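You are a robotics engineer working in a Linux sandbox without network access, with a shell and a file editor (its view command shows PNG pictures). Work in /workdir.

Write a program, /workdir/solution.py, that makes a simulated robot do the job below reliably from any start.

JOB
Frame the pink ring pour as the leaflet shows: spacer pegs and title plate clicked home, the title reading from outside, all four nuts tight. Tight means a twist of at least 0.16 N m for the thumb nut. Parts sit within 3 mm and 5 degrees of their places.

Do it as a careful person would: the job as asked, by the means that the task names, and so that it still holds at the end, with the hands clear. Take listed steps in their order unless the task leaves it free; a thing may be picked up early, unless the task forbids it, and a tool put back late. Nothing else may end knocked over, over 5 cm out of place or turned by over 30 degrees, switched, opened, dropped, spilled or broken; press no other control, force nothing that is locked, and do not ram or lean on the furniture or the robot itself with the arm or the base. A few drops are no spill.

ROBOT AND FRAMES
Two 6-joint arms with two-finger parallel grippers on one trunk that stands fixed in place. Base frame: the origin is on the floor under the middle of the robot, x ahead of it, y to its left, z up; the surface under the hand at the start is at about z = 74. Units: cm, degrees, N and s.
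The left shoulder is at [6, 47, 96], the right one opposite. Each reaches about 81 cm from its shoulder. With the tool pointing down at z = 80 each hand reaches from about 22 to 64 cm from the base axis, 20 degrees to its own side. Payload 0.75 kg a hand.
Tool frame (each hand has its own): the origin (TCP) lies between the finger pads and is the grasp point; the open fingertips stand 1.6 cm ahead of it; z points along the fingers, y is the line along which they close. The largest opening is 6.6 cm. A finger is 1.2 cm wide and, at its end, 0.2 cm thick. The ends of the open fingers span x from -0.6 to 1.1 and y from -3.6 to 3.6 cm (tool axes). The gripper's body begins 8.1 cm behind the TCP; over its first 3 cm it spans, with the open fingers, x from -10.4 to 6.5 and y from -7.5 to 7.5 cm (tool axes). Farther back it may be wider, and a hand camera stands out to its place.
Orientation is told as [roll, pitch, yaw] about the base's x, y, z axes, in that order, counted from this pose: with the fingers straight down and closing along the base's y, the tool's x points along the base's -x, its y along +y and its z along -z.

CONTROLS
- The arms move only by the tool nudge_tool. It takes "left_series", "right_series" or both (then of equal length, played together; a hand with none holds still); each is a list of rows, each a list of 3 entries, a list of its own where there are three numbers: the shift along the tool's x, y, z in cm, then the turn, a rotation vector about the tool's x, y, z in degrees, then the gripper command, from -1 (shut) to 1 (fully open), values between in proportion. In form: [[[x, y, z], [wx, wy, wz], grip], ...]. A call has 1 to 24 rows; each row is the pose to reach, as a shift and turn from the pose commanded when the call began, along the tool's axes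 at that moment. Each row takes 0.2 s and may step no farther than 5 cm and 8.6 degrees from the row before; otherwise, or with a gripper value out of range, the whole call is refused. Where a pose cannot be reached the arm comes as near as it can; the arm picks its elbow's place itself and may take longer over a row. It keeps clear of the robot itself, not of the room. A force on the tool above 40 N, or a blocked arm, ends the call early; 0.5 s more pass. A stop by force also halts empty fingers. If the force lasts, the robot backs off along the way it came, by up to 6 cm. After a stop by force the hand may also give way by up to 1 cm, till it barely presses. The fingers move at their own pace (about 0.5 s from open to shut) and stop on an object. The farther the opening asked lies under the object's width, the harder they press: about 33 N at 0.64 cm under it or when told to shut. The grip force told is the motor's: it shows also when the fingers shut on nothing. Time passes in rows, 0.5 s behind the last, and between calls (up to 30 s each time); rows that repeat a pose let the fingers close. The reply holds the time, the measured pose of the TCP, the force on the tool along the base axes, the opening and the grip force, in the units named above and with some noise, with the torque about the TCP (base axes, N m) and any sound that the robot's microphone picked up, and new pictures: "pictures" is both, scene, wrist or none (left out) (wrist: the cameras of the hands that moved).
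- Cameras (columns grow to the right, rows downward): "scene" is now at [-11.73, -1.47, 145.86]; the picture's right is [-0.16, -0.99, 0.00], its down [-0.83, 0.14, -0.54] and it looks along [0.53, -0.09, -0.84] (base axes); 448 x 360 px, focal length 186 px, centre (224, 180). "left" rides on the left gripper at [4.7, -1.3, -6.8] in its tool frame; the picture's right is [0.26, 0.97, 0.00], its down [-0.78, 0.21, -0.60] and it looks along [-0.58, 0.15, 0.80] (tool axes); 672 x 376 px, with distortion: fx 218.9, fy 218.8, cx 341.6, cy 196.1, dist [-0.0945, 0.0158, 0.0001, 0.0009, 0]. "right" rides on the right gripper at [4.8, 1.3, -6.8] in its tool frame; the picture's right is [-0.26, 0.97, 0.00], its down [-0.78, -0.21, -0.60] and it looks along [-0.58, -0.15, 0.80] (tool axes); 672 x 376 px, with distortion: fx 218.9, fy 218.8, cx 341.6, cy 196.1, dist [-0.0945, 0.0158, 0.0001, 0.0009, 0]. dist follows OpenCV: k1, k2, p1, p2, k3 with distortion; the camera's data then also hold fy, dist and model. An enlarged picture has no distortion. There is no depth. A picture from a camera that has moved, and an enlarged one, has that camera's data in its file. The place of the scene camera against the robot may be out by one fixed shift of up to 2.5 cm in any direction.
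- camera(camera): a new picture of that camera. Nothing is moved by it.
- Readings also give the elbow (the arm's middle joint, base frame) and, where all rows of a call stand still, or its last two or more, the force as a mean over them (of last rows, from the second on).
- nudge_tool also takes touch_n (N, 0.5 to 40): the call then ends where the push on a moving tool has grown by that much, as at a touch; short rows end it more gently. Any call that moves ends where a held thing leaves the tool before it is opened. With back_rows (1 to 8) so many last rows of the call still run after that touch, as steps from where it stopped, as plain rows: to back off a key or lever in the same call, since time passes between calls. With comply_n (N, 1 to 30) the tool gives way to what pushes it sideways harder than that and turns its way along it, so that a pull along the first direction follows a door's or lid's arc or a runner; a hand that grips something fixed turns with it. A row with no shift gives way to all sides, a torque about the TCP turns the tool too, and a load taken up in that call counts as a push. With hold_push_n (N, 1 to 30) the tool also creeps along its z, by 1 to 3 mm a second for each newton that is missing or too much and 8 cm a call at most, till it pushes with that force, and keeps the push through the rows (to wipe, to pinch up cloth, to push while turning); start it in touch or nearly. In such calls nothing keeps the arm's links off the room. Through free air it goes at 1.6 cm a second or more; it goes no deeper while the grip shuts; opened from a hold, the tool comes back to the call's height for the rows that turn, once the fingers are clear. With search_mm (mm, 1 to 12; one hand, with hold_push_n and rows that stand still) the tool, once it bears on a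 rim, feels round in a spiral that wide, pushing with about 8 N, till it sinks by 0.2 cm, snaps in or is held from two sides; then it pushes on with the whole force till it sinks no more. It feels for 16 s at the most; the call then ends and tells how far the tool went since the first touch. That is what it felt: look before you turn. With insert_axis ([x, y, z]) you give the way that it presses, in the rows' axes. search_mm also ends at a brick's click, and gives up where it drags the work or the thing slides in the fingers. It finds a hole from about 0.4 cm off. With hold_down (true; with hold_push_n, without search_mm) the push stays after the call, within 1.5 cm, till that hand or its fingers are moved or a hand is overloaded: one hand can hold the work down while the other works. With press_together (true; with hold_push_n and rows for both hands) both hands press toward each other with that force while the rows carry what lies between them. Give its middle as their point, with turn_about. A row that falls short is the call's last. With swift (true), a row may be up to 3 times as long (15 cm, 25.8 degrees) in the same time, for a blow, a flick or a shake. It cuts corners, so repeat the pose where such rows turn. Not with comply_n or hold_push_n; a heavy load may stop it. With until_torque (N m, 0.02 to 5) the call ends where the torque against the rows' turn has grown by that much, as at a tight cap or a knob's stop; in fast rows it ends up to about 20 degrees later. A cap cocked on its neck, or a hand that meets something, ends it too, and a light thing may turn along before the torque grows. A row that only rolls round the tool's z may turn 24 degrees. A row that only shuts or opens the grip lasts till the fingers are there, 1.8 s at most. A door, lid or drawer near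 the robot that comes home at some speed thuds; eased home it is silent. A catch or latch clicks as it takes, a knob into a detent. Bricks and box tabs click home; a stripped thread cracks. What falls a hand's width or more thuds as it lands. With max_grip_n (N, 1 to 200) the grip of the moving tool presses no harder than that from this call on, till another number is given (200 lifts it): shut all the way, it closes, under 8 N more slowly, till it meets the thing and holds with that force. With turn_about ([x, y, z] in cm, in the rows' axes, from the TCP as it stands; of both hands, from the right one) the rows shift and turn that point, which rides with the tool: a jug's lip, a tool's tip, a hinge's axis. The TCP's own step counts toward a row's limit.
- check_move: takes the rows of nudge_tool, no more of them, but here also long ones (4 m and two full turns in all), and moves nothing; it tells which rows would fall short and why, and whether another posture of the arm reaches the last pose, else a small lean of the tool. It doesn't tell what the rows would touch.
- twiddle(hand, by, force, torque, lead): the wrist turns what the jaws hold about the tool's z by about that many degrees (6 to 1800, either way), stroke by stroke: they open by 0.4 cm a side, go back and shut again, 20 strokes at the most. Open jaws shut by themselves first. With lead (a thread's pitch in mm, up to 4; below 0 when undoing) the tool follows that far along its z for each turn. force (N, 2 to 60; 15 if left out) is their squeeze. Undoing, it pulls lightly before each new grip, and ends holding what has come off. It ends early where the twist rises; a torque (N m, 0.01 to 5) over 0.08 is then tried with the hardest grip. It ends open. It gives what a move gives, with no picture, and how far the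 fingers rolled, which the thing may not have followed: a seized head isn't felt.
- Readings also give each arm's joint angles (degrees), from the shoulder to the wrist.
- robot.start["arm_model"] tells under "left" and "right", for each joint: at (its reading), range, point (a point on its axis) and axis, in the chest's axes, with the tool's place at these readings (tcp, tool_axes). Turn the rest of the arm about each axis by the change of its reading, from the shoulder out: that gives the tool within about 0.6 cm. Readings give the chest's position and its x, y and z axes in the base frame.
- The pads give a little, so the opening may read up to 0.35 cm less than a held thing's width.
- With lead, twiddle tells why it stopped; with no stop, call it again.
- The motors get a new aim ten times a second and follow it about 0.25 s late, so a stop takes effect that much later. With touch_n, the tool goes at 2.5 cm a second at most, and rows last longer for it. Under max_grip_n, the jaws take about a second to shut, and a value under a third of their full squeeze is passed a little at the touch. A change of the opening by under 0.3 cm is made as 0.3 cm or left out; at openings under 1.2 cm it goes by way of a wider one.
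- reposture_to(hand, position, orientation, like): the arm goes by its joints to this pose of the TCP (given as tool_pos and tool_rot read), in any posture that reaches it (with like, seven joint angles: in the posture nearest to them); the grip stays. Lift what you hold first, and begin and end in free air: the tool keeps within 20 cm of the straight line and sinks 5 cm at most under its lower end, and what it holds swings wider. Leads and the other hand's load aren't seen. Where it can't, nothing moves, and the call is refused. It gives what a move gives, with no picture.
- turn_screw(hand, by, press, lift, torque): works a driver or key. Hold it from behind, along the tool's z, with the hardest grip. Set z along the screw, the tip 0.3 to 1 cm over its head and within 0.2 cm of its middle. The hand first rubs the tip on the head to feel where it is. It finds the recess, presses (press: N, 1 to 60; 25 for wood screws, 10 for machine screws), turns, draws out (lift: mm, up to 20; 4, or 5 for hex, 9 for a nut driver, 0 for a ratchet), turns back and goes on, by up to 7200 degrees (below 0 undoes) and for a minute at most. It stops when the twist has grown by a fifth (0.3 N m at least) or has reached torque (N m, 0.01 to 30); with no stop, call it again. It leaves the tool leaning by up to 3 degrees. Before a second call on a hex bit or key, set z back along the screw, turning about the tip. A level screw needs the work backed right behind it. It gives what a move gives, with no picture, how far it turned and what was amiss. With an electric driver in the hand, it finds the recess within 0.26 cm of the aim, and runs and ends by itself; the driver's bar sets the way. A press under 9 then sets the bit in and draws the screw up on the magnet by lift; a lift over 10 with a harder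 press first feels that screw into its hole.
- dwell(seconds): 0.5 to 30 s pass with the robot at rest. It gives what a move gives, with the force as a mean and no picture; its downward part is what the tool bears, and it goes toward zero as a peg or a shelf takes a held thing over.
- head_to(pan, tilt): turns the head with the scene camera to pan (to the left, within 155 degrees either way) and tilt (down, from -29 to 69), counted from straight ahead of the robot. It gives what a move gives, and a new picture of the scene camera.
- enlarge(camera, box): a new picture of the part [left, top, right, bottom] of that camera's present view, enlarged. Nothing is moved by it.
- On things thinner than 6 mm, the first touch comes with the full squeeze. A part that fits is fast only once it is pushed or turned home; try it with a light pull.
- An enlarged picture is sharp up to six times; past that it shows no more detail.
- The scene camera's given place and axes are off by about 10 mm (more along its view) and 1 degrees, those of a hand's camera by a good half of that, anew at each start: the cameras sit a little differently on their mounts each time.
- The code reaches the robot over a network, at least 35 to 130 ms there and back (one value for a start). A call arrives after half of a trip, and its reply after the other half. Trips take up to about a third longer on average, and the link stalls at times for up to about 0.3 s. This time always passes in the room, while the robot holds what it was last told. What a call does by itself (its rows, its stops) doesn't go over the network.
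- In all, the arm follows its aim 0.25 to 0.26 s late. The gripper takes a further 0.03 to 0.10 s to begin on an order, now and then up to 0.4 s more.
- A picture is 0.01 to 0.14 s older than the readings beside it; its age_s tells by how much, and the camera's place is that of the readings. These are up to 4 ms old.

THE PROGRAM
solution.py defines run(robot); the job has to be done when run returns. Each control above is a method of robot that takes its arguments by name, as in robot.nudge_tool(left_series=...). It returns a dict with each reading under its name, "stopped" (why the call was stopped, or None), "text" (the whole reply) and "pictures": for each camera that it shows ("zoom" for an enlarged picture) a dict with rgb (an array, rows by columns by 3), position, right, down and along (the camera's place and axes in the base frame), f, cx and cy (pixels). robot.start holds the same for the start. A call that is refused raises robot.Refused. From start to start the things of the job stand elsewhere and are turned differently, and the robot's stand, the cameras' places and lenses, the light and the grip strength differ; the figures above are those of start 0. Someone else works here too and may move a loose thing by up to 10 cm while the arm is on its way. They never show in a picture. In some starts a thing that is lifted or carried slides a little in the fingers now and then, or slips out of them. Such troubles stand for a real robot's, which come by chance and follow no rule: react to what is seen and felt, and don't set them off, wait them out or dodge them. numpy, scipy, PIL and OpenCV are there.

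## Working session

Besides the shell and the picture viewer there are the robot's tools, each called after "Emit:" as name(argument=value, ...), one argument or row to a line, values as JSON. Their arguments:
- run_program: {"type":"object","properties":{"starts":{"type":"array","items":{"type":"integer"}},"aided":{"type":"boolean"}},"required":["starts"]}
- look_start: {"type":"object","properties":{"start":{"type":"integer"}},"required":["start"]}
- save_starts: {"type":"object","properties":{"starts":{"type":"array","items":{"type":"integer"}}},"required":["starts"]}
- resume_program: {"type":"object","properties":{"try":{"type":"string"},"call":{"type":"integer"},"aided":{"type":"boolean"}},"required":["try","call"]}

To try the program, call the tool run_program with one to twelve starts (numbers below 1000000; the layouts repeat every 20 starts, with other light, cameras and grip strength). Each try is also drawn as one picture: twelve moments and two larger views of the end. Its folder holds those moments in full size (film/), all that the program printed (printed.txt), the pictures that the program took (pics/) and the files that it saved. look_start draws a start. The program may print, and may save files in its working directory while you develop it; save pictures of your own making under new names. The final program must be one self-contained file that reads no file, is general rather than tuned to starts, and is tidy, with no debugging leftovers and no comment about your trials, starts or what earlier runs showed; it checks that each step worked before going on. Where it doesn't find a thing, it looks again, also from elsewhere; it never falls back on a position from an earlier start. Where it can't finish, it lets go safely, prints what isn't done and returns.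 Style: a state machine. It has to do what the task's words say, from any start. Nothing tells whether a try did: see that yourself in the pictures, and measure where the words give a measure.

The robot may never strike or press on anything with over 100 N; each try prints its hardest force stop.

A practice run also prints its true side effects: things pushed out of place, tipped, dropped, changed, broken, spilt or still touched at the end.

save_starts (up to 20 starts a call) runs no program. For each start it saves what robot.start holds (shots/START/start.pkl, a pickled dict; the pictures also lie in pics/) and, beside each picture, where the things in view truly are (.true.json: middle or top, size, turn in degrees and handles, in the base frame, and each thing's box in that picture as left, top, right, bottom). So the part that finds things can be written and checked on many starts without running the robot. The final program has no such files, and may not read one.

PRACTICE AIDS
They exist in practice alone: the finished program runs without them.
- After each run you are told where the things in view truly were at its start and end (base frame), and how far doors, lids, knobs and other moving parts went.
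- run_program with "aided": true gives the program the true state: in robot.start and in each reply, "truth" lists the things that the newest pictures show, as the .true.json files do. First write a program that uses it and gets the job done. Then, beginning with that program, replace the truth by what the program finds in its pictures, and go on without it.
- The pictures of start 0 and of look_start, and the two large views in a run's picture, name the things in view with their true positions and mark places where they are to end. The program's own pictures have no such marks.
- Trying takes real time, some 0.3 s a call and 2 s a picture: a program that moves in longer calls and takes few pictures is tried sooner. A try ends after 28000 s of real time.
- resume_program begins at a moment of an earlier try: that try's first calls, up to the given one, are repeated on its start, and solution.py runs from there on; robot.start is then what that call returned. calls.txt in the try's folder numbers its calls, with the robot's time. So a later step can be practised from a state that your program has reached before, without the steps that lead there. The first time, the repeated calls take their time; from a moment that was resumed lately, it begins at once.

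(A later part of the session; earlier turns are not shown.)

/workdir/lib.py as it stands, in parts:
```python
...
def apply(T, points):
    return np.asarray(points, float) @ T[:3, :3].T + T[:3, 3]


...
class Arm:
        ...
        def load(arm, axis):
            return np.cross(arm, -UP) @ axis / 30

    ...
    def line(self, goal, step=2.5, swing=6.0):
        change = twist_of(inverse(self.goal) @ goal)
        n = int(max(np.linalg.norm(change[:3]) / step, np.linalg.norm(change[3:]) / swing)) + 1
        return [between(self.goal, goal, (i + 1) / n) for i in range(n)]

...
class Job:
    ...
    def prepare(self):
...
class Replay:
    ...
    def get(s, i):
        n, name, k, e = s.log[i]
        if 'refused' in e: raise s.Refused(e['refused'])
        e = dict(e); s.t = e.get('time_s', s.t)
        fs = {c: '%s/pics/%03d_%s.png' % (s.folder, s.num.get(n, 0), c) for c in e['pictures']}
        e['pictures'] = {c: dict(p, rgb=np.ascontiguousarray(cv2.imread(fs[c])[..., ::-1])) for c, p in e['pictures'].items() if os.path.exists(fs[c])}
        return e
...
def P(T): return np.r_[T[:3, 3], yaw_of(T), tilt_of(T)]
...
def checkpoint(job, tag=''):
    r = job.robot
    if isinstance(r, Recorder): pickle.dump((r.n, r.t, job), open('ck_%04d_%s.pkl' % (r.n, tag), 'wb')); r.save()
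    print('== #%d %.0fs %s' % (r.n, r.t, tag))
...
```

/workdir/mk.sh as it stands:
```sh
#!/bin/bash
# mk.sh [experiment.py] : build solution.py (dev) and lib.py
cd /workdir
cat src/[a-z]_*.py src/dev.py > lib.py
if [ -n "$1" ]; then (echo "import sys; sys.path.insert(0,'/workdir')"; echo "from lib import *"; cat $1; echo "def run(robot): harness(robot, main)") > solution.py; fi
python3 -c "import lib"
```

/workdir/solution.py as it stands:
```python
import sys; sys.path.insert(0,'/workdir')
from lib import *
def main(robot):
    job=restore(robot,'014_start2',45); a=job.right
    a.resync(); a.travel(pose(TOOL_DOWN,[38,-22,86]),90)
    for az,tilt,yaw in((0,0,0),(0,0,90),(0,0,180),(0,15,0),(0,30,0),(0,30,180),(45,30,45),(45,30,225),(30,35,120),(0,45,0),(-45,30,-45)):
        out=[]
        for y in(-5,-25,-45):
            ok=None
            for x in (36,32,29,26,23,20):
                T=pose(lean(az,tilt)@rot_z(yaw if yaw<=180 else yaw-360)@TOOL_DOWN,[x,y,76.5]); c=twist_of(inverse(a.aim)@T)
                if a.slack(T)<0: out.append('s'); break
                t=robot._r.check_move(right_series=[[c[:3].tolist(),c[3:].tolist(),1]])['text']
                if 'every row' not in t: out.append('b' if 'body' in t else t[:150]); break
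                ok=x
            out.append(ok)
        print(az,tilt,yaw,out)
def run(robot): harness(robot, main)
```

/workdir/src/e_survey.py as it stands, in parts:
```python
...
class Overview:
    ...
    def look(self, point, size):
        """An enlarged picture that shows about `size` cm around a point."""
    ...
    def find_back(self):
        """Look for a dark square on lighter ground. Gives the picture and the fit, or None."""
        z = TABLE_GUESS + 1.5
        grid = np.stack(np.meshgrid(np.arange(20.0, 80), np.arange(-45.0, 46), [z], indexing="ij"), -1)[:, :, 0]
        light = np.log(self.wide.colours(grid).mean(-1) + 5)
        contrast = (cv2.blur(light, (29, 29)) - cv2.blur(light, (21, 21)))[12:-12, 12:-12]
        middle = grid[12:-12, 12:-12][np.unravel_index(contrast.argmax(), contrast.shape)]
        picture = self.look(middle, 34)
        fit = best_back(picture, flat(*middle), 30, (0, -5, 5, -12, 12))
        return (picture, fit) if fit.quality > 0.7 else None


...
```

View /workdir/start0/pics/000_scene.png

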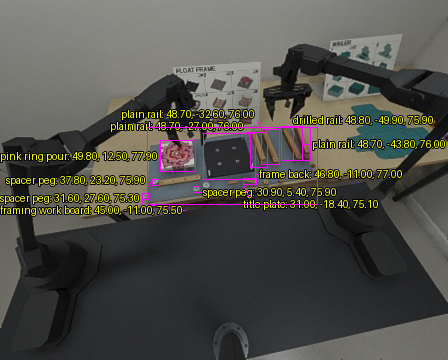

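```bash
cd /workdir; cat x1.py; cat tab.py; python3 tab.py | head -70; ls runs; ls v
```

```text
def main(robot):
    job=restore(robot,'014_start2',45); a=job.right
    a.resync(); a.travel(pose(TOOL_DOWN,[38,-22,86]),90)
    for az,tilt,yaw in((0,0,0),(0,0,90),(0,0,180),(0,15,0),(0,30,0),(0,30,180),(45,30,45),(45,30,225),(30,35,120),(0,45,0),(-45,30,-45)):
        out=[]
        for y in(-5,-25,-45):
            ok=None
            for x in (36,32,29,26,23,20):
                T=pose(lean(az,tilt)@rot_z(yaw if yaw<=180 else yaw-360)@TOOL_DOWN,[x,y,76.5]); c=twist_of(inverse(a.aim)@T)
                if a.slack(T)<0: out.append('s'); break
                t=robot._r.check_move(right_series=[[c[:3].tolist(),c[3:].tolist(),1]])['text']
                if 'every row' not in t: out.append('b' if 'body' in t else t[:150]); break
                ok=x
            out.append(ok)
        print(az,tilt,yaw,out)
import json,glob,pickle
for s in range(20):
    T={}
    for c in ['scene','left','right']:
        for t in json.load(open(f'shots/{s}/pics/000_{c}.true.json'))['things']:
            T[(t['name'],tuple(t['centre']))]=t
    d=pickle.load(open(f'shots/{s}/start.pkl','rb'))
    print('---',s,d['left_tool_pos'],d['right_tool_pos'],d['head pan, tilt'],d['pictures']['scene']['position'],d['pictures']['scene']['f'],d['pictures']['left']['f'],d['arm_model']['left']['point'][1],d['chest position'])
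    for k,t in T.items(): print('  ',t['name'],t['centre'],t['yaw'],t['tilt'],t['size'] if t['name'] in('frame back','pink ring pour','framing work board','drilled rail') else '')
--- 0 [35.08, 3.9, 99.63] [40.69, -29.95, 100.98] [-9.3, 57.5] [-11.73  -1.47 145.86] 185.7 218.9 [6.0, 47.0, 0.0] [0.02, 0.01, 96.02]
   frame back [46.8, -11.0, 77.0] -90.0 0 [22.0, 22.0, 4.9]
   pink ring pour [49.8, 12.5, 77.9] -90.0 0 [15.2, 15.2, 1.8]
   drilled rail [48.8, -49.9, 75.9] 172.0 10 [22.0, 2.4, 2.8]
   plain rail [48.7, -27.0, 76.0] 180.0 0 
   plain rail [48.7, -32.6, 76.0] 180.0 180 
   plain rail [48.7, -43.8, 76.0] 180.0 180 
   spacer peg [37.8, 23.2, 75.9] 96.0 0 
   spacer peg [31.6, 27.6, 75.3] -103.0 0 
   spacer peg [30.9, 5.4, 75.9] -122.0 0 
   spacer peg [31.8, 0.9, 75.9] -92.0 0 
   thumb nut [28.8, -32.0, 75.2] 134.0 0 
   thumb nut [28.9, -25.2, 75.2] 63.0 0 
   thumb nut [34.0, -49.7, 74.9] -66.0 25 
   thumb nut [30.2, -49.6, 75.0] -162.0 27 
   title plate [31.0, -18.4, 75.1] 66.0 0 
   framing work board [45.0, -11.0, 75.5] -90.0 0 [76.0, 33.5, 3.0]
--- 1 [32.35, 26.58, 105.96] [33.81, -9.98, 101.51] [8.1, 44.6] [ -9.79   1.56 148.15] 200.5 218.9 [6.0, 47.0, 0.0] [-0.0, 0.0, 96.01]
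   frame back [45.8, 10.3, 77.0] -90.0 0 [22.0, 22.0, 4.9]
   pink ring pour [48.5, 33.8, 77.9] -90.0 0 [15.2, 15.2, 1.8]
   drilled rail [47.9, -16.9, 76.0] -180.0 0 [22.0, 2.4, 2.8]
   plain rail [47.8, -5.7, 76.0] -180.0 0 
   plain rail [47.9, -11.3, 76.0] -180.0 180 
   plain rail [48.0, -22.5, 76.0] -180.0 180 
   spacer peg [33.1, 27.2, 75.8] 41.0 34 
   spacer peg [35.6, 47.5, 75.9] -104.0 0 
   spacer peg [28.7, 47.5, 75.9] -8.0 0 
   spacer peg [28.8, 18.5, 75.9] 110.0 0 
   thumb nut [28.0, -3.6, 75.2] -128.0 0 
   thumb nut [36.1, -30.2, 74.6] 81.0 0 
   thumb nut [32.2, -13.7, 75.2] -67.0 0 
   thumb nut [30.8, -21.5, 75.2] -91.0 0 
   title plate [30.4, 2.9, 75.1] -15.0 0 
   framing work board [44.0, 10.2, 75.5] -90.0 0 [76.0, 33.5, 3.0]
--- 2 [28.06, 7.28, 107.08] [35.21, -22.44, 101.47] [-1.1, 60.8] [-12.17  -0.17 145.37] 189.3 218.9 [6.0, 47.0, 0.0] [-0.0, -0.02, 96.01]
   frame back [46.8, -6.0, 77.0] -90.0 0 [22.0, 22.0, 4.9]
   pink ring pour [49.7, 17.5, 77.9] -90.0 0 [15.2, 15.2, 1.8]
   drilled rail [48.8, -33.2, 76.0] -180.0 0 [22.0, 2.4, 2.8]
   plain rail [48.8, -22.0, 76.0] -180.0 0 
   plain rail [48.8, -27.6, 76.0] -180.0 180 
   plain rail [48.8, -38.8, 76.0] -180.0 180 
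   spacer peg [30.8, 6.7, 75.9] -129.0 0 
   spacer peg [42.0, 32.3, 75.3] 30.0 0 
   spacer peg [30.8, 16.7, 75.9] 145.0 0 
   spacer peg [34.4, 21.7, 75.8] -53.0 36 
   thumb nut [30.0, -20.0, 75.2] 71.0 0 
   thumb nut [46.1, -45.3, 74.6] -128.0 0 
   thumb nut [31.7, -13.2, 75.2] -54.0 0 
   thumb nut [31.0, -45.3, 74.6] 6.0 0 
   title plate [30.6, -1.7, 75.1] -98.0 46 
   framing work board [45.0, -6.0, 75.5] -90.0 0 [76.0, 33.5, 3.0]
--- 3 [37.33, 18.62, 100.71] [37.52, -18.24, 98.12] [-3.5, 56.2] [-11.4   -0.58 146.08] 195.1 218.9 [6.0, 47.0, 0.0] [0.03, 0.02, 96.0]
   frame back [46.8, -6.0, 77.0] -90.0 0 [22.0, 22.0, 4.9]
   pink ring pour [49.7, 17.5, 77.9] -90.0 0 [15.2, 15.2, 1.8]
   drilled rail [48.8, -33.2, 76.0] -180.0 0 [22.0, 2.4, 2.8]
   plain rail [48.8, -22.0, 76.0] -180.0 0 
   plain rail [48.8, -27.6, 76.0] -180.0 180 
   plain rail [48.8, -38.8, 76.0] -180.0 180 
   spacer peg [39.3, 18.7, 75.8] -108.0 33 
   spacer peg [30.3, 13.8, 75.9] -114.0 0 
   spacer peg [32.6, 7.8, 75.9] -77.0 0 
   spacer peg [50.2, 29.1, 75.9] 11.0 0 
   thumb nut [29.0, -34.2, 75.2] -9.0 0 
   thumb nut [33.4, -32.2, 75.2] 48.0 0 
   thumb nut [31.6, -14.8, 75.2] -71.0 0 
   thumb nut [41.6, -45.2, 74.6] 6.0 0 
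   title plate [30.5, -9.3, 75.2] 102.0 47 
   framing work board [45.0, -6.0, 75.5] -90.0 0 [76.0, 33.5, 3.0]
--- 4 [28.38, 5.55, 107.52] [34.57, -23.52, 105.48] [-13.4, 58.3] [-11.97  -2.08 145.75] 219.0 218.9 [6.0, 47.0, 0.0] [0.0, 0.01, 95.99]
   frame back [51.1, -10.6, 77.0] -90.0 0 [22.0, 22.0, 4.9]
002_start1
003_start1
004_start1
005_start1
006_start1
007_start1
008_start0
009_start0
010_start1
010_start12
010_start18
010_start2
010_start4
010_start8
011_start2
012_start2
013_start18
013_start2
013_start4
014_start10
014_start2
015_start2
016_start2
017_start2
a.pngTraceback (most recent call last):
  File "/workdir/tab.py", line 9, in <module>
    for k,t in T.items(): print('  ',t['name'],t['centre'],t['yaw'],t['tilt'],t['size'] if t['name'] in('frame back','pink ring pour','framing work board','drilled rail') else '')
                          ~~~~~^^^^^^^^^^^^^^^^^^^^^^^^^^^^^^^^^^^^^^^^^^^^^^^^^^^^^^^^^^^^^^^^^^^^^^^^^^^^^^^^^^^^^^^^^^^^^^^^^^^^^^^^^^^^^^^^^^^^^^^^^^^^^^^^^^^^^^^^^^^^^^^^^^^^
BrokenPipeError: [Errno 32] Broken pipe
```

```bash
cd /workdir; cat > tab2.py <<'E'
import json,numpy as np,cv2
im=np.full((500,1100,3),255,np.uint8)
def px(x,y): return (int(550-y*11),int(230-x*11))
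cv2.rectangle(im,px(-18.5,38),px(15,-38),(0,0,0));cv2.rectangle(im,px(-11,11),px(11,-11),(0,0,0));cv2.rectangle(im,px(-4.6,31.1),px(10.6,15.9),(0,0,0))
cv2.rectangle(im,px(-11.5,32.7),px(-8.9,14.3),(0,0,0));cv2.rectangle(im,px(-16.2,2.6),px(-14.8,-2.6),(0,0,0));cv2.line(im,px(-20,50),px(-20,-50),(0,0,0))
cv2.circle(im,px(1.4,1.3),int(15.6*11),(180,180,180))
for s in range(20):
    T={}
    for c in ['scene','left','right']:
        for t in json.load(open(f'shots/{s}/pics/000_{c}.true.json'))['things']: T[(t['name'],tuple(t['centre']))]=t
    b=[t for t in T.values() if t['name']=='frame back'][0]['centre']
    o=[]
    for t in T.values():
        x,y=t['centre'][0]-b[0],t['centre'][1]-b[1]
        if t['name']=='spacer peg': cv2.circle(im,px(x,y),14,(255,0,0),3 if t['tilt']>5 else 1); cv2.putText(im,str(s),px(x-.3,y+.6),0,.35,(255,0,0))
        if t['name']=='thumb nut': cv2.circle(im,px(x,y),11,(0,140,200),3 if t['tilt']>5 else 1); cv2.putText(im,str(s),px(x-.3,y+.6),0,.35,(0,100,150))
        if t['name']=='title plate' or 'rail' in t['name']:
            L=2.9 if 'plate' in t['name'] else 11
            a=np.radians(t['yaw']+(90 if L<3 else 0)); 
            a=np.radians(t['yaw'])
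            d=np.array([np.cos(a),np.sin(a)])*L
            cv2.line(im,px(x+d[0],y+d[1]),px(x-d[0],y-d[1]),(0,0,255) if L<3 else (0,150,0),3 if 5<t['tilt']<175 else 1)
            if L<3: o.append(('plate',round(x,1),round(y,1),t['centre'][2],t['yaw'],t['tilt']))
        if t['name'] in('spacer peg','thumb nut') and t['tilt']>5: o.append((t['name'][-3:],round(x,1),round(y,1),t['centre'][2],t['tilt']))
    print(s,b[:2],sum(t['name']=='spacer peg' for t in T.values()),sum(t['name']=='thumb nut' for t in T.values()),o)
cv2.imwrite('v/a.png',im)
E
python3 tab2.py
```

```text
0 [46.8, -11.0] 4 4 [('nut', -12.8, -38.7, 74.9, 25), ('nut', -16.6, -38.6, 75.0, 27), ('plate', -15.8, -7.4, 75.1, 66.0, 0)]
1 [45.8, 10.3] 4 4 [('peg', -12.7, 16.9, 75.8, 34), ('plate', -15.4, -7.4, 75.1, -15.0, 0)]
2 [46.8, -6.0] 4 4 [('peg', -12.4, 27.7, 75.8, 36), ('plate', -16.2, 4.3, 75.1, -98.0, 46)]
3 [46.8, -6.0] 4 4 [('peg', -7.5, 24.7, 75.8, 33), ('plate', -16.3, -3.3, 75.2, 102.0, 47)]
4 [51.1, -10.6] 4 4 [('plate', -16.0, 2.2, 75.7, -31.0, 0)]
5 [51.8, 4.0] 4 4 [('peg', -9.7, 13.2, 75.8, 33), ('plate', -9.9, 20.7, 75.7, -5.0, 0)]
6 [51.3, -8.1] 4 4 [('peg', -12.7, 28.2, 75.8, 33), ('plate', -17.5, 8.1, 75.1, 97.0, 0)]
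7 [46.8, -6.0] 4 4 [('nut', -5.7, -39.0, 74.9, 20), ('plate', -14.8, -22.9, 75.1, -153.0, 0)]
8 [46.8, 4.0] 4 4 [('nut', -6.7, -39.0, 74.9, 19), ('nut', -16.1, -38.9, 74.9, 20), ('plate', -15.5, 7.2, 75.1, 88.0, 0)]
9 [46.8, -6.0] 4 3 [('peg', -12.2, 39.2, 75.2, 33), ('plate', -11.2, 13.5, 75.1, -176.0, 41)]
10 [46.8, -11.0] 4 4 [('peg', -13.0, 20.8, 75.8, 33), ('peg', -17.2, -2.9, 75.8, 33), ('plate', -15.4, -8.9, 75.1, -99.0, 0)]
11 [46.8, 4.0] 4 4 [('peg', -8.8, 13.4, 75.9, 37), ('plate', -15.1, 8.0, 75.1, 52.0, 0)]
12 [46.0, 3.0] 4 4 [('nut', -12.7, -38.4, 75.0, 30), ('plate', -18.2, 0.7, 75.1, 91.0, 0)]
13 [46.8, -11.0] 4 4 [('plate', -15.8, 11.5, 75.1, 71.0, 0)]
14 [46.8, 4.0] 3 4 [('plate', -14.2, -1.2, 75.2, 82.0, 57)]
15 [51.8, 4.0] 4 2 [('plate', -16.1, 3.5, 75.5, -63.0, 13)]
16 [46.8, -6.0] 4 4 [('plate', -14.9, 17.0, 75.1, -88.0, 0)]
17 [46.8, -6.0] 4 3 [('plate', -16.6, 16.1, 75.1, -134.0, 0)]
18 [51.8, 9.0] 4 3 [('peg', -13.1, 39.1, 75.2, 33), ('plate', -16.7, 2.4, 75.1, -118.0, 41)]
19 [46.8, 4.0] 4 4 [('nut', -9.7, -39.0, 74.9, 20), ('plate', -17.7, -7.9, 75.1, -78.0, 0)]
```

View /workdir/v/a.png

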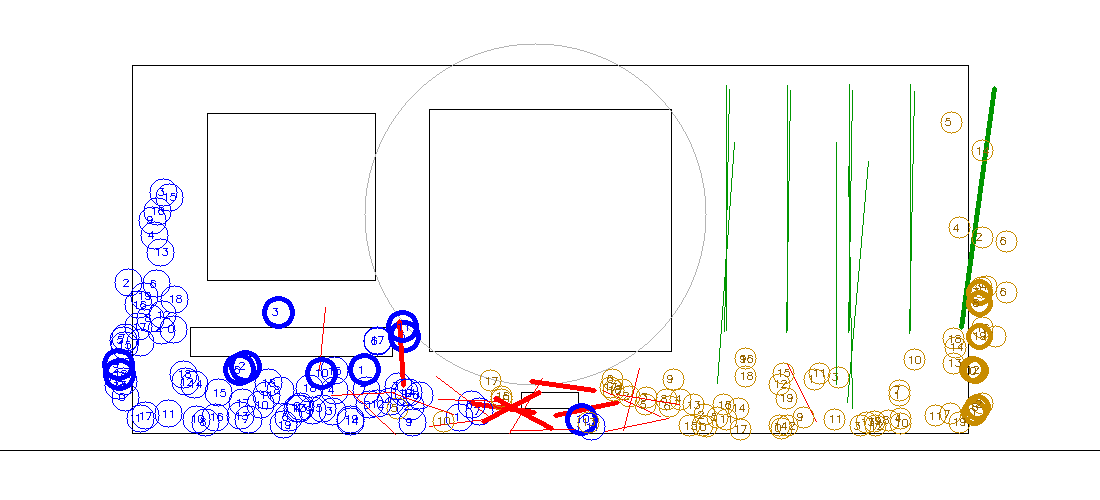

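```bash
cd /workdir; sed -i 's/TABLE_GUESS + 1.5/TABLE_GUESS + 1.7/g' src/e_survey.py; cat > x1.py <<'E'
def main(robot):
    job=Job(robot); job.prepare()
    checkpoint(job,'cal')
    pics=[job.overview.look(apply(job.back,(-4,y,0)),30) for y in(30,0,-30)]
    for p in pics: p.smooth=None
    pickle.dump((job.back,pics,[e[3].get('truth') for e in robot.log[-3:]]),open('tiles.pkl','wb'))
    print(P(job.back)); print(job.calibration.errors, len(job.calibration.views))
E
./mk.sh x1.py
```

```text
(no output)
```

Emit:
run_program(
  starts=[0,1,2,3,4,5,6,7,8,9],
  aided=true,
)

```text
start 0: the program ran to its end; ended at 95 s after 48 calls; force stops 0; side effects: none; picture: runs/018_start0/film.png
truly, at the start (base frame, cm): frame back middle [46.8, -11.0, 77.0], turned -90.0 degrees; pink ring pour middle [49.8, 12.5, 77.9], turned -90.0 degrees; drilled rail middle [48.8, -49.9, 75.9], turned 172.0 degrees; plain rail middle [48.7, -27.0, 76.0], turned 180.0 degrees; plain rail middle [48.7, -32.6, 76.0], turned 180.0 degrees; plain rail middle [48.7, -43.8, 76.0], turned 180.0 degrees; spacer peg middle [37.8, 23.2, 75.9], turned 96.0 degrees; spacer peg middle [31.6, 27.6, 75.3], turned -103.0 degrees; spacer peg middle [30.9, 5.4, 75.9], turned -122.0 degrees; spacer peg middle [31.8, 0.9, 75.9], turned -92.0 degrees; thumb nut middle [28.8, -32.0, 75.2], turned 134.0 degrees; thumb nut middle [28.9, -25.2, 75.2], turned 63.0 degrees; thumb nut middle [34.0, -49.7, 74.9], turned -66.0 degrees; thumb nut middle [30.2, -49.6, 75.0], turned -162.0 degrees; title plate middle [31.0, -18.4, 75.1], turned 66.0 degrees; framing work board middle [45.0, -11.0, 75.5], turned -90.0 degrees
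truly, at the end (base frame, cm): frame back middle [46.8, -11.0, 77.0], turned -90.0 degrees; pink ring pour middle [49.8, 12.5, 77.9], turned -90.0 degrees; drilled rail middle [48.8, -49.9, 75.9], turned 172.0 degrees; plain rail middle [48.7, -27.0, 76.0], turned 180.0 degrees; plain rail middle [48.7, -32.6, 76.0], turned 180.0 degrees; plain rail middle [48.7, -43.8, 76.0], turned 180.0 degrees; spacer peg middle [37.8, 23.2, 75.9], turned 96.0 degrees; spacer peg middle [31.6, 27.6, 75.3], turned -103.0 degrees; spacer peg middle [30.9, 5.4, 75.9], turned -122.0 degrees; spacer peg middle [31.8, 0.9, 75.9], turned -92.0 degrees; thumb nut middle [28.8, -32.0, 75.2], turned 134.0 degrees; thumb nut middle [28.9, -25.2, 75.2], turned 63.0 degrees; thumb nut middle [34.0, -49.7, 74.9], turned -66.0 degrees; thumb nut middle [30.2, -49.6, 75.0], turned -162.0 degrees; title plate middle [31.0, -18.4, 75.1], turned 66.0 degrees

start 1: the program ran to its end; ended at 100 s after 48 calls; force stops 0; side effects: none; picture: runs/018_start1/film.png
truly, at the start (base frame, cm): frame back middle [45.8, 10.3, 77.0], turned -90.0 degrees; pink ring pour middle [48.5, 33.8, 77.9], turned -90.0 degrees; drilled rail middle [47.9, -16.9, 76.0], turned -180.0 degrees; plain rail middle [47.8, -5.7, 76.0], turned -180.0 degrees; plain rail middle [47.9, -11.3, 76.0], turned -180.0 degrees; plain rail middle [48.0, -22.5, 76.0], turned -180.0 degrees; spacer peg middle [33.1, 27.2, 75.8], turned 41.0 degrees; spacer peg middle [35.6, 47.5, 75.9], turned -104.0 degrees; spacer peg middle [28.7, 47.5, 75.9], turned -8.0 degrees; spacer peg middle [28.8, 18.5, 75.9], turned 110.0 degrees; thumb nut middle [28.0, -3.6, 75.2], turned -128.0 degrees; thumb nut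 middle [36.1, -30.2, 74.6], turned 81.0 degrees; thumb nut middle [32.2, -13.7, 75.2], turned -67.0 degrees; thumb nut middle [30.8, -21.5, 75.2], turned -91.0 degrees; title plate middle [30.4, 2.9, 75.1], turned -15.0 degrees; framing work board middle [44.0, 10.2, 75.5], turned -90.0 degrees
truly, at the end (base frame, cm): frame back middle [45.8, 10.3, 77.0], turned -90.0 degrees; pink ring pour middle [48.5, 33.8, 77.9], turned -90.0 degrees; drilled rail middle [47.9, -16.9, 76.0], turned -180.0 degrees; plain rail middle [47.8, -5.7, 76.0], turned -180.0 degrees; plain rail middle [47.9, -11.3, 76.0], turned -180.0 degrees; plain rail middle [48.0, -22.5, 76.0], turned -180.0 degrees; spacer peg middle [33.1, 27.2, 75.8], turned 41.0 degrees; spacer peg middle [35.6, 47.5, 75.9], turned -104.0 degrees; spacer peg middle [28.7, 47.5, 75.9], turned -8.0 degrees; spacer peg middle [28.8, 18.5, 75.9], turned 110.0 degrees; thumb nut middle [28.0, -3.6, 75.2], turned -128.0 degrees; thumb nut middle [36.1, -30.2, 74.6], turned 81.0 degrees; thumb nut middle [32.2, -13.7, 75.2], turned -67.0 degrees; thumb nut middle [30.8, -21.5, 75.2], turned -91.0 degrees; title plate middle [30.4, 2.9, 75.1], turned -15.0 degrees

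start 2: the program ran to its end; ended at 95 s after 49 calls; force stops 0; side effects: none; picture: runs/018_start2/film.png
truly, at the start (base frame, cm): frame back middle [46.8, -6.0, 77.0], turned -90.0 degrees; pink ring pour middle [49.7, 17.5, 77.9], turned -90.0 degrees; drilled rail middle [48.8, -33.2, 76.0], turned -180.0 degrees; plain rail middle [48.8, -22.0, 76.0], turned -180.0 degrees; plain rail middle [48.8, -27.6, 76.0], turned -180.0 degrees; plain rail middle [48.8, -38.8, 76.0], turned -180.0 degrees; spacer peg middle [30.8, 6.7, 75.9], turned -129.0 degrees; spacer peg middle [42.0, 32.3, 75.3], turned 30.0 degrees; spacer peg middle [30.8, 16.7, 75.9], turned 145.0 degrees; spacer peg middle [34.4, 21.7, 75.8], turned -53.0 degrees; thumb nut middle [30.0, -20.0, 75.2], turned 71.0 degrees; thumb nut middle [46.1, -45.3, 74.6], turned -128.0 degrees; thumb nut middle [31.7, -13.2, 75.2], turned -54.0 degrees; thumb nut middle [31.0, -45.3, 74.6], turned 6.0 degrees; title plate middle [30.6, -1.7, 75.1], turned -98.0 degrees; framing work board middle [45.0, -6.0, 75.5], turned -90.0 degrees
truly, at the end (base frame, cm): frame back middle [46.8, -6.0, 77.0], turned -90.0 degrees; pink ring pour middle [49.7, 17.5, 77.9], turned -90.0 degrees; drilled rail middle [48.8, -33.2, 76.0], turned -180.0 degrees; plain rail middle [48.8, -22.0, 76.0], turned -180.0 degrees; plain rail middle [48.8, -27.6, 76.0], turned -180.0 degrees; plain rail middle [48.8, -38.8, 76.0], turned -180.0 degrees; spacer peg middle [30.8, 6.7, 75.9], turned -129.0 degrees; spacer peg middle [42.0, 32.3, 75.3], turned 30.0 degrees; spacer peg middle [30.8, 16.7, 75.9], turned 145.0 degrees; spacer peg middle [34.4, 21.7, 75.8], turned -53.0 degrees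; thumb nut middle [30.0, -20.0, 75.2], turned 71.0 degrees; thumb nut middle [46.1, -45.3, 74.6], turned -128.0 degrees; thumb nut middle [31.7, -13.2, 75.2], turned -54.0 degrees; thumb nut middle [31.0, -45.3, 74.6], turned 6.0 degrees; title plate middle [30.6, -1.7, 75.1], turned -98.0 degrees

start 3: the program ran to its end; ended at 91 s after 48 calls; force stops 0; side effects: none; picture: runs/018_start3/film.png
truly, at the start (base frame, cm): frame back middle [46.8, -6.0, 77.0], turned -90.0 degrees; pink ring pour middle [49.7, 17.5, 77.9], turned -90.0 degrees; drilled rail middle [48.8, -33.2, 76.0], turned -180.0 degrees; plain rail middle [48.8, -22.0, 76.0], turned -180.0 degrees; plain rail middle [48.8, -27.6, 76.0], turned -180.0 degrees; plain rail middle [48.8, -38.8, 76.0], turned -180.0 degrees; spacer peg middle [39.3, 18.7, 75.8], turned -108.0 degrees; spacer peg middle [30.3, 13.8, 75.9], turned -114.0 degrees; spacer peg middle [32.6, 7.8, 75.9], turned -77.0 degrees; spacer peg middle [50.2, 29.1, 75.9], turned 11.0 degrees; thumb nut middle [29.0, -34.2, 75.2], turned -9.0 degrees; thumb nut middle [33.4, -32.2, 75.2], turned 48.0 degrees; thumb nut middle [31.6, -14.8, 75.2], turned -71.0 degrees; thumb nut middle [41.6, -45.2, 74.6], turned 6.0 degrees; title plate middle [30.5, -9.3, 75.2], turned 102.0 degrees; framing work board middle [45.0, -6.0, 75.5], turned -90.0 degrees
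truly, at the end (base frame, cm): frame back middle [46.8, -6.0, 77.0], turned -90.0 degrees; pink ring pour middle [49.7, 17.5, 77.9], turned -90.0 degrees; drilled rail middle [48.8, -33.2, 76.0], turned -180.0 degrees; plain rail middle [48.8, -22.0, 76.0], turned -180.0 degrees; plain rail middle [48.8, -27.6, 76.0], turned -180.0 degrees; plain rail middle [48.8, -38.8, 76.0], turned -180.0 degrees; spacer peg middle [39.3, 18.7, 75.8], turned -108.0 degrees; spacer peg middle [30.3, 13.8, 75.9], turned -114.0 degrees; spacer peg middle [32.6, 7.8, 75.9], turned -77.0 degrees; spacer peg middle [50.2, 29.1, 75.9], turned 11.0 degrees; thumb nut middle [29.0, -34.2, 75.2], turned -9.0 degrees; thumb nut middle [33.4, -32.2, 75.2], turned 48.0 degrees; thumb nut middle [31.6, -14.8, 75.2], turned -71.0 degrees; thumb nut middle [41.6, -45.2, 74.6], turned 6.0 degrees; title plate middle [30.5, -9.3, 75.2], turned 102.0 degrees

start 4: the program ran to its end; ended at 96 s after 47 calls; force stops 0; side effects: none; picture: runs/018_start4/film.png
truly, at the start (base frame, cm): frame back middle [51.1, -10.6, 77.0], turned -90.0 degrees; pink ring pour middle [53.9, 12.9, 77.9], turned -90.0 degrees; drilled rail middle [53.3, -37.8, 76.0], turned -180.0 degrees; plain rail middle [53.2, -26.6, 76.0], turned -180.0 degrees; plain rail middle [53.2, -32.2, 76.0], turned -180.0 degrees; plain rail middle [53.3, -43.4, 76.0], turned -180.0 degrees; spacer peg middle [50.6, 25.4, 75.9], turned -123.0 degrees; spacer peg middle [42.0, 24.7, 75.9], turned -61.0 degrees; spacer peg middle [36.5, 9.0, 75.9], turned -152.0 degrees; spacer peg middle [35.5, 3.9, 75.9], turned 158.0 degrees; thumb nut middle [34.0, -42.5, 75.2], turned 43.0 degrees; thumb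 nut middle [35.7, -22.5, 75.2], turned -53.0 degrees; thumb nut middle [51.3, -47.8, 75.2], turned 89.0 degrees; thumb nut middle [46.0, -50.3, 74.6], turned 79.0 degrees; title plate middle [35.1, -8.4, 75.7], turned -31.0 degrees; framing work board middle [49.3, -10.6, 75.5], turned -90.0 degrees
truly, at the end (base frame, cm): frame back middle [51.1, -10.6, 77.0], turned -90.0 degrees; pink ring pour middle [53.9, 12.9, 77.9], turned -90.0 degrees; drilled rail middle [53.3, -37.8, 76.0], turned -180.0 degrees; plain rail middle [53.2, -26.6, 76.0], turned -180.0 degrees; plain rail middle [53.2, -32.2, 76.0], turned -180.0 degrees; plain rail middle [53.3, -43.4, 76.0], turned -180.0 degrees; spacer peg middle [50.6, 25.4, 75.9], turned -123.0 degrees; spacer peg middle [42.0, 24.7, 75.9], turned -61.0 degrees; spacer peg middle [36.5, 9.0, 75.9], turned -152.0 degrees; spacer peg middle [35.5, 3.9, 75.9], turned 158.0 degrees; thumb nut middle [34.0, -42.5, 75.2], turned 43.0 degrees; thumb nut middle [35.7, -22.5, 75.2], turned -53.0 degrees; thumb nut middle [51.3, -47.8, 75.2], turned 89.0 degrees; thumb nut middle [46.0, -50.3, 74.6], turned 79.0 degrees; title plate middle [35.1, -8.4, 75.7], turned -31.0 degrees

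start 5: the program ran to its end; ended at 92 s after 47 calls; force stops 0; side effects: none; picture: runs/018_start5/film.png
truly, at the start (base frame, cm): frame back middle [51.8, 4.0, 77.0], turned -90.0 degrees; pink ring pour middle [54.8, 27.5, 77.9], turned -90.0 degrees; drilled rail middle [53.7, -23.2, 76.0], turned 180.0 degrees; plain rail middle [53.8, -12.0, 76.0], turned 180.0 degrees; plain rail middle [53.8, -17.6, 76.0], turned 180.0 degrees; plain rail middle [53.7, -28.8, 76.0], turned 180.0 degrees; spacer peg middle [42.1, 17.2, 75.8], turned -171.0 degrees; spacer peg middle [41.8, 42.8, 75.3], turned 107.0 degrees; spacer peg middle [35.6, 24.7, 75.9], turned 68.0 degrees; spacer peg middle [35.9, 11.1, 75.9], turned 2.0 degrees; thumb nut middle [35.6, 17.9, 75.2], turned -115.0 degrees; thumb nut middle [34.8, -11.2, 75.2], turned 118.0 degrees; thumb nut middle [61.6, -32.5, 75.2], turned -85.0 degrees; thumb nut middle [35.9, -4.7, 75.2], turned -34.0 degrees; title plate middle [41.9, 24.7, 75.7], turned -5.0 degrees; framing work board middle [50.0, 4.0, 75.5], turned -90.0 degrees
truly, at the end (base frame, cm): frame back middle [51.8, 4.0, 77.0], turned -90.0 degrees; pink ring pour middle [54.8, 27.5, 77.9], turned -90.0 degrees; drilled rail middle [53.7, -23.2, 76.0], turned 180.0 degrees; plain rail middle [53.8, -12.0, 76.0], turned 180.0 degrees; plain rail middle [53.8, -17.6, 76.0], turned 180.0 degrees; plain rail middle [53.7, -28.8, 76.0], turned 180.0 degrees; spacer peg middle [42.1, 17.2, 75.8], turned -171.0 degrees; spacer peg middle [41.8, 42.8, 75.3], turned 107.0 degrees; spacer peg middle [35.6, 24.7, 75.9], turned 68.0 degrees; spacer peg middle [35.9, 11.1, 75.9], turned 2.0 degrees; thumb nut middle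 [35.6, 17.9, 75.2], turned -115.0 degrees; thumb nut middle [34.8, -11.2, 75.2], turned 118.0 degrees; thumb nut middle [61.6, -32.5, 75.2], turned -85.0 degrees; thumb nut middle [35.9, -4.7, 75.2], turned -34.0 degrees; title plate middle [41.9, 24.7, 75.7], turned -5.0 degrees

start 6: the program ran to its end; ended at 96 s after 48 calls; force stops 0; side effects: none; picture: runs/018_start6/film.png
truly, at the start (base frame, cm): frame back middle [51.3, -8.1, 77.0], turned -90.0 degrees; pink ring pour middle [54.2, 15.4, 77.9], turned -90.0 degrees; drilled rail middle [46.1, -35.4, 76.0], turned -179.0 degrees; plain rail middle [48.3, -24.1, 76.0], turned 176.0 degrees; plain rail middle [53.2, -29.7, 76.0], turned 180.0 degrees; plain rail middle [53.2, -40.9, 76.0], turned 180.0 degrees; spacer peg middle [38.6, 20.1, 75.8], turned 8.0 degrees; spacer peg middle [34.3, 15.7, 75.9], turned -158.0 degrees; spacer peg middle [46.4, 27.7, 75.9], turned -68.0 degrees; spacer peg middle [41.2, 7.6, 76.4], turned 90.0 degrees; thumb nut middle [37.7, -13.8, 75.2], turned -165.0 degrees; thumb nut middle [50.3, -49.6, 74.6], turned -160.0 degrees; thumb nut middle [35.3, -19.0, 75.2], turned -155.0 degrees; thumb nut middle [45.6, -49.6, 74.6], turned -136.0 degrees; title plate middle [33.8, 0.0, 75.1], turned 97.0 degrees; framing work board middle [49.5, -8.1, 75.5], turned -90.0 degrees
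truly, at the end (base frame, cm): frame back middle [51.3, -8.1, 77.0], turned -90.0 degrees; pink ring pour middle [54.2, 15.4, 77.9], turned -90.0 degrees; drilled rail middle [46.1, -35.4, 76.0], turned -179.0 degrees; plain rail middle [48.3, -24.1, 76.0], turned 176.0 degrees; plain rail middle [53.2, -29.7, 76.0], turned 180.0 degrees; plain rail middle [53.2, -40.9, 76.0], turned 180.0 degrees; spacer peg middle [38.6, 20.1, 75.8], turned 8.0 degrees; spacer peg middle [34.3, 15.7, 75.9], turned -158.0 degrees; spacer peg middle [46.4, 27.7, 75.9], turned -68.0 degrees; spacer peg middle [41.2, 7.6, 76.4], turned 90.0 degrees; thumb nut middle [37.7, -13.8, 75.2], turned -165.0 degrees; thumb nut middle [50.3, -49.6, 74.6], turned -160.0 degrees; thumb nut middle [35.3, -19.0, 75.2], turned -155.0 degrees; thumb nut middle [45.6, -49.6, 74.6], turned -136.0 degrees; title plate middle [33.8, 0.0, 75.1], turned 97.0 degrees

start 7: the program ran to its end; ended at 94 s after 48 calls; force stops 0; side effects: none; picture: runs/018_start7/film.png
truly, at the start (base frame, cm): frame back middle [46.8, -6.0, 77.0], turned -90.0 degrees; pink ring pour middle [49.8, 17.5, 77.9], turned -90.0 degrees; drilled rail middle [48.7, -33.2, 76.0], turned 180.0 degrees; plain rail middle [48.7, -22.0, 76.0], turned 180.0 degrees; plain rail middle [48.7, -27.6, 76.0], turned 180.0 degrees; plain rail middle [48.7, -38.8, 76.0], turned 180.0 degrees; spacer peg middle [37.0, 32.6, 75.3], turned 84.0 degrees; spacer peg middle [29.6, 21.4, 75.9], turned -159.0 degrees; spacer peg middle [30.3, 0.4, 75.9], turned -15.0 degrees; spacer peg middle [32.2, 10.7, 75.9], turned 14.0 degrees; thumb nut middle [32.3, -12.6, 75.2], turned 80.0 degrees; thumb nut middle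 [32.2, -37.8, 75.2], turned -38.0 degrees; thumb nut middle [41.1, -45.0, 74.9], turned 106.0 degrees; thumb nut middle [30.1, -42.4, 75.2], turned 100.0 degrees; title plate middle [32.0, -28.9, 75.1], turned -153.0 degrees; framing work board middle [45.0, -6.0, 75.5], turned -90.0 degrees
truly, at the end (base frame, cm): frame back middle [46.8, -6.0, 77.0], turned -90.0 degrees; pink ring pour middle [49.8, 17.5, 77.9], turned -90.0 degrees; drilled rail middle [48.7, -33.2, 76.0], turned 180.0 degrees; plain rail middle [48.7, -22.0, 76.0], turned 180.0 degrees; plain rail middle [48.7, -27.6, 76.0], turned 180.0 degrees; plain rail middle [48.7, -38.8, 76.0], turned 180.0 degrees; spacer peg middle [37.0, 32.6, 75.3], turned 84.0 degrees; spacer peg middle [29.6, 21.4, 75.9], turned -159.0 degrees; spacer peg middle [30.3, 0.4, 75.9], turned -15.0 degrees; spacer peg middle [32.2, 10.7, 75.9], turned 14.0 degrees; thumb nut middle [32.3, -12.6, 75.2], turned 80.0 degrees; thumb nut middle [32.2, -37.8, 75.2], turned -38.0 degrees; thumb nut middle [41.1, -45.0, 74.9], turned 106.0 degrees; thumb nut middle [30.1, -42.4, 75.2], turned 100.0 degrees; title plate middle [32.0, -28.9, 75.1], turned -153.0 degrees

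start 8: the program ran to its end; ended at 91 s after 48 calls; force stops 0; side effects: none; picture: runs/018_start8/film.png
truly, at the start (base frame, cm): frame back middle [46.8, 4.0, 77.0], turned -90.0 degrees; pink ring pour middle [49.7, 27.5, 77.9], turned -90.0 degrees; drilled rail middle [48.8, -23.2, 76.0], turned -180.0 degrees; plain rail middle [48.8, -12.0, 76.0], turned -180.0 degrees; plain rail middle [48.8, -17.6, 76.0], turned -180.0 degrees; plain rail middle [48.8, -28.8, 76.0], turned -180.0 degrees; spacer peg middle [38.8, 40.3, 75.9], turned 105.0 degrees; spacer peg middle [29.3, 35.3, 75.9], turned -41.0 degrees; spacer peg middle [33.0, 42.8, 75.3], turned 115.0 degrees; spacer peg middle [32.2, 28.5, 75.9], turned -66.0 degrees; thumb nut middle [31.4, -6.6, 75.2], turned -82.0 degrees; thumb nut middle [40.1, -35.0, 74.9], turned 0.0 degrees; thumb nut middle [30.7, -34.9, 74.9], turned 126.0 degrees; thumb nut middle [29.5, -26.8, 75.2], turned 148.0 degrees; title plate middle [31.3, 11.2, 75.1], turned 88.0 degrees; framing work board middle [45.0, 4.0, 75.5], turned -90.0 degrees
truly, at the end (base frame, cm): frame back middle [46.8, 4.0, 77.0], turned -90.0 degrees; pink ring pour middle [49.7, 27.5, 77.9], turned -90.0 degrees; drilled rail middle [48.8, -23.2, 76.0], turned -180.0 degrees; plain rail middle [48.8, -12.0, 76.0], turned -180.0 degrees; plain rail middle [48.8, -17.6, 76.0], turned -180.0 degrees; plain rail middle [48.8, -28.8, 76.0], turned -180.0 degrees; spacer peg middle [29.3, 35.3, 75.9], turned -41.0 degrees; spacer peg middle [33.0, 42.8, 75.3], turned 115.0 degrees; spacer peg middle [32.2, 28.5, 75.9], turned -66.0 degrees; thumb nut middle [31.4, -6.6, 75.2], turned -82.0 degrees; thumb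 nut middle [40.1, -35.0, 74.9], turned 0.0 degrees; thumb nut middle [30.7, -34.9, 74.9], turned 126.0 degrees; thumb nut middle [29.5, -26.8, 75.2], turned 148.0 degrees; title plate middle [31.3, 11.2, 75.1], turned 88.0 degrees

start 9: the program ran to its end; ended at 91 s after 48 calls; force stops 0; side effects: none; picture: runs/018_start9/film.png
truly, at the start (base frame, cm): frame back middle [46.8, -6.0, 77.0], turned -90.0 degrees; pink ring pour middle [49.7, 17.5, 77.9], turned -90.0 degrees; drilled rail middle [42.1, -34.0, 76.0], turned 175.0 degrees; plain rail middle [48.8, -22.0, 76.0], turned -180.0 degrees; plain rail middle [48.8, -27.6, 76.0], turned -180.0 degrees; plain rail middle [48.8, -38.8, 76.0], turned -180.0 degrees; spacer peg middle [30.4, 15.6, 75.9], turned -122.0 degrees; spacer peg middle [29.3, 6.5, 75.9], turned 61.0 degrees; spacer peg middle [47.7, 30.1, 75.9], turned -13.0 degrees; spacer peg middle [34.6, 33.2, 75.2], turned 73.0 degrees; thumb nut middle [35.1, -23.8, 75.2], turned 8.0 degrees; thumb nut middle [33.2, -17.2, 75.2], turned -64.0 degrees; thumb nut middle [29.8, -29.0, 75.2], turned -166.0 degrees; title plate middle [35.6, 7.5, 75.1], turned -176.0 degrees; framing work board middle [45.0, -6.0, 75.5], turned -90.0 degrees; leaflet middle [73.6, -14.1, 87.3], turned -89.0 degrees
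truly, at the end (base frame, cm): frame back middle [46.8, -6.0, 77.0], turned -90.0 degrees; pink ring pour middle [49.7, 17.5, 77.9], turned -90.0 degrees; drilled rail middle [42.1, -34.0, 76.0], turned 175.0 degrees; plain rail middle [48.8, -22.0, 76.0], turned -180.0 degrees; plain rail middle [48.8, -27.6, 76.0], turned -180.0 degrees; plain rail middle [48.8, -38.8, 76.0], turned -180.0 degrees; spacer peg middle [29.3, 6.5, 75.9], turned 61.0 degrees; spacer peg middle [47.7, 30.1, 75.9], turned -13.0 degrees; spacer peg middle [34.6, 33.2, 75.2], turned 73.0 degrees; thumb nut middle [35.1, -23.8, 75.2], turned 8.0 degrees; thumb nut middle [33.2, -17.2, 75.2], turned -64.0 degrees; thumb nut middle [29.8, -29.0, 75.2], turned -166.0 degrees; thumb nut middle [58.2, -44.9, 74.9], turned 173.0 degrees; title plate middle [35.6, 7.5, 75.1], turned -176.0 degrees
```

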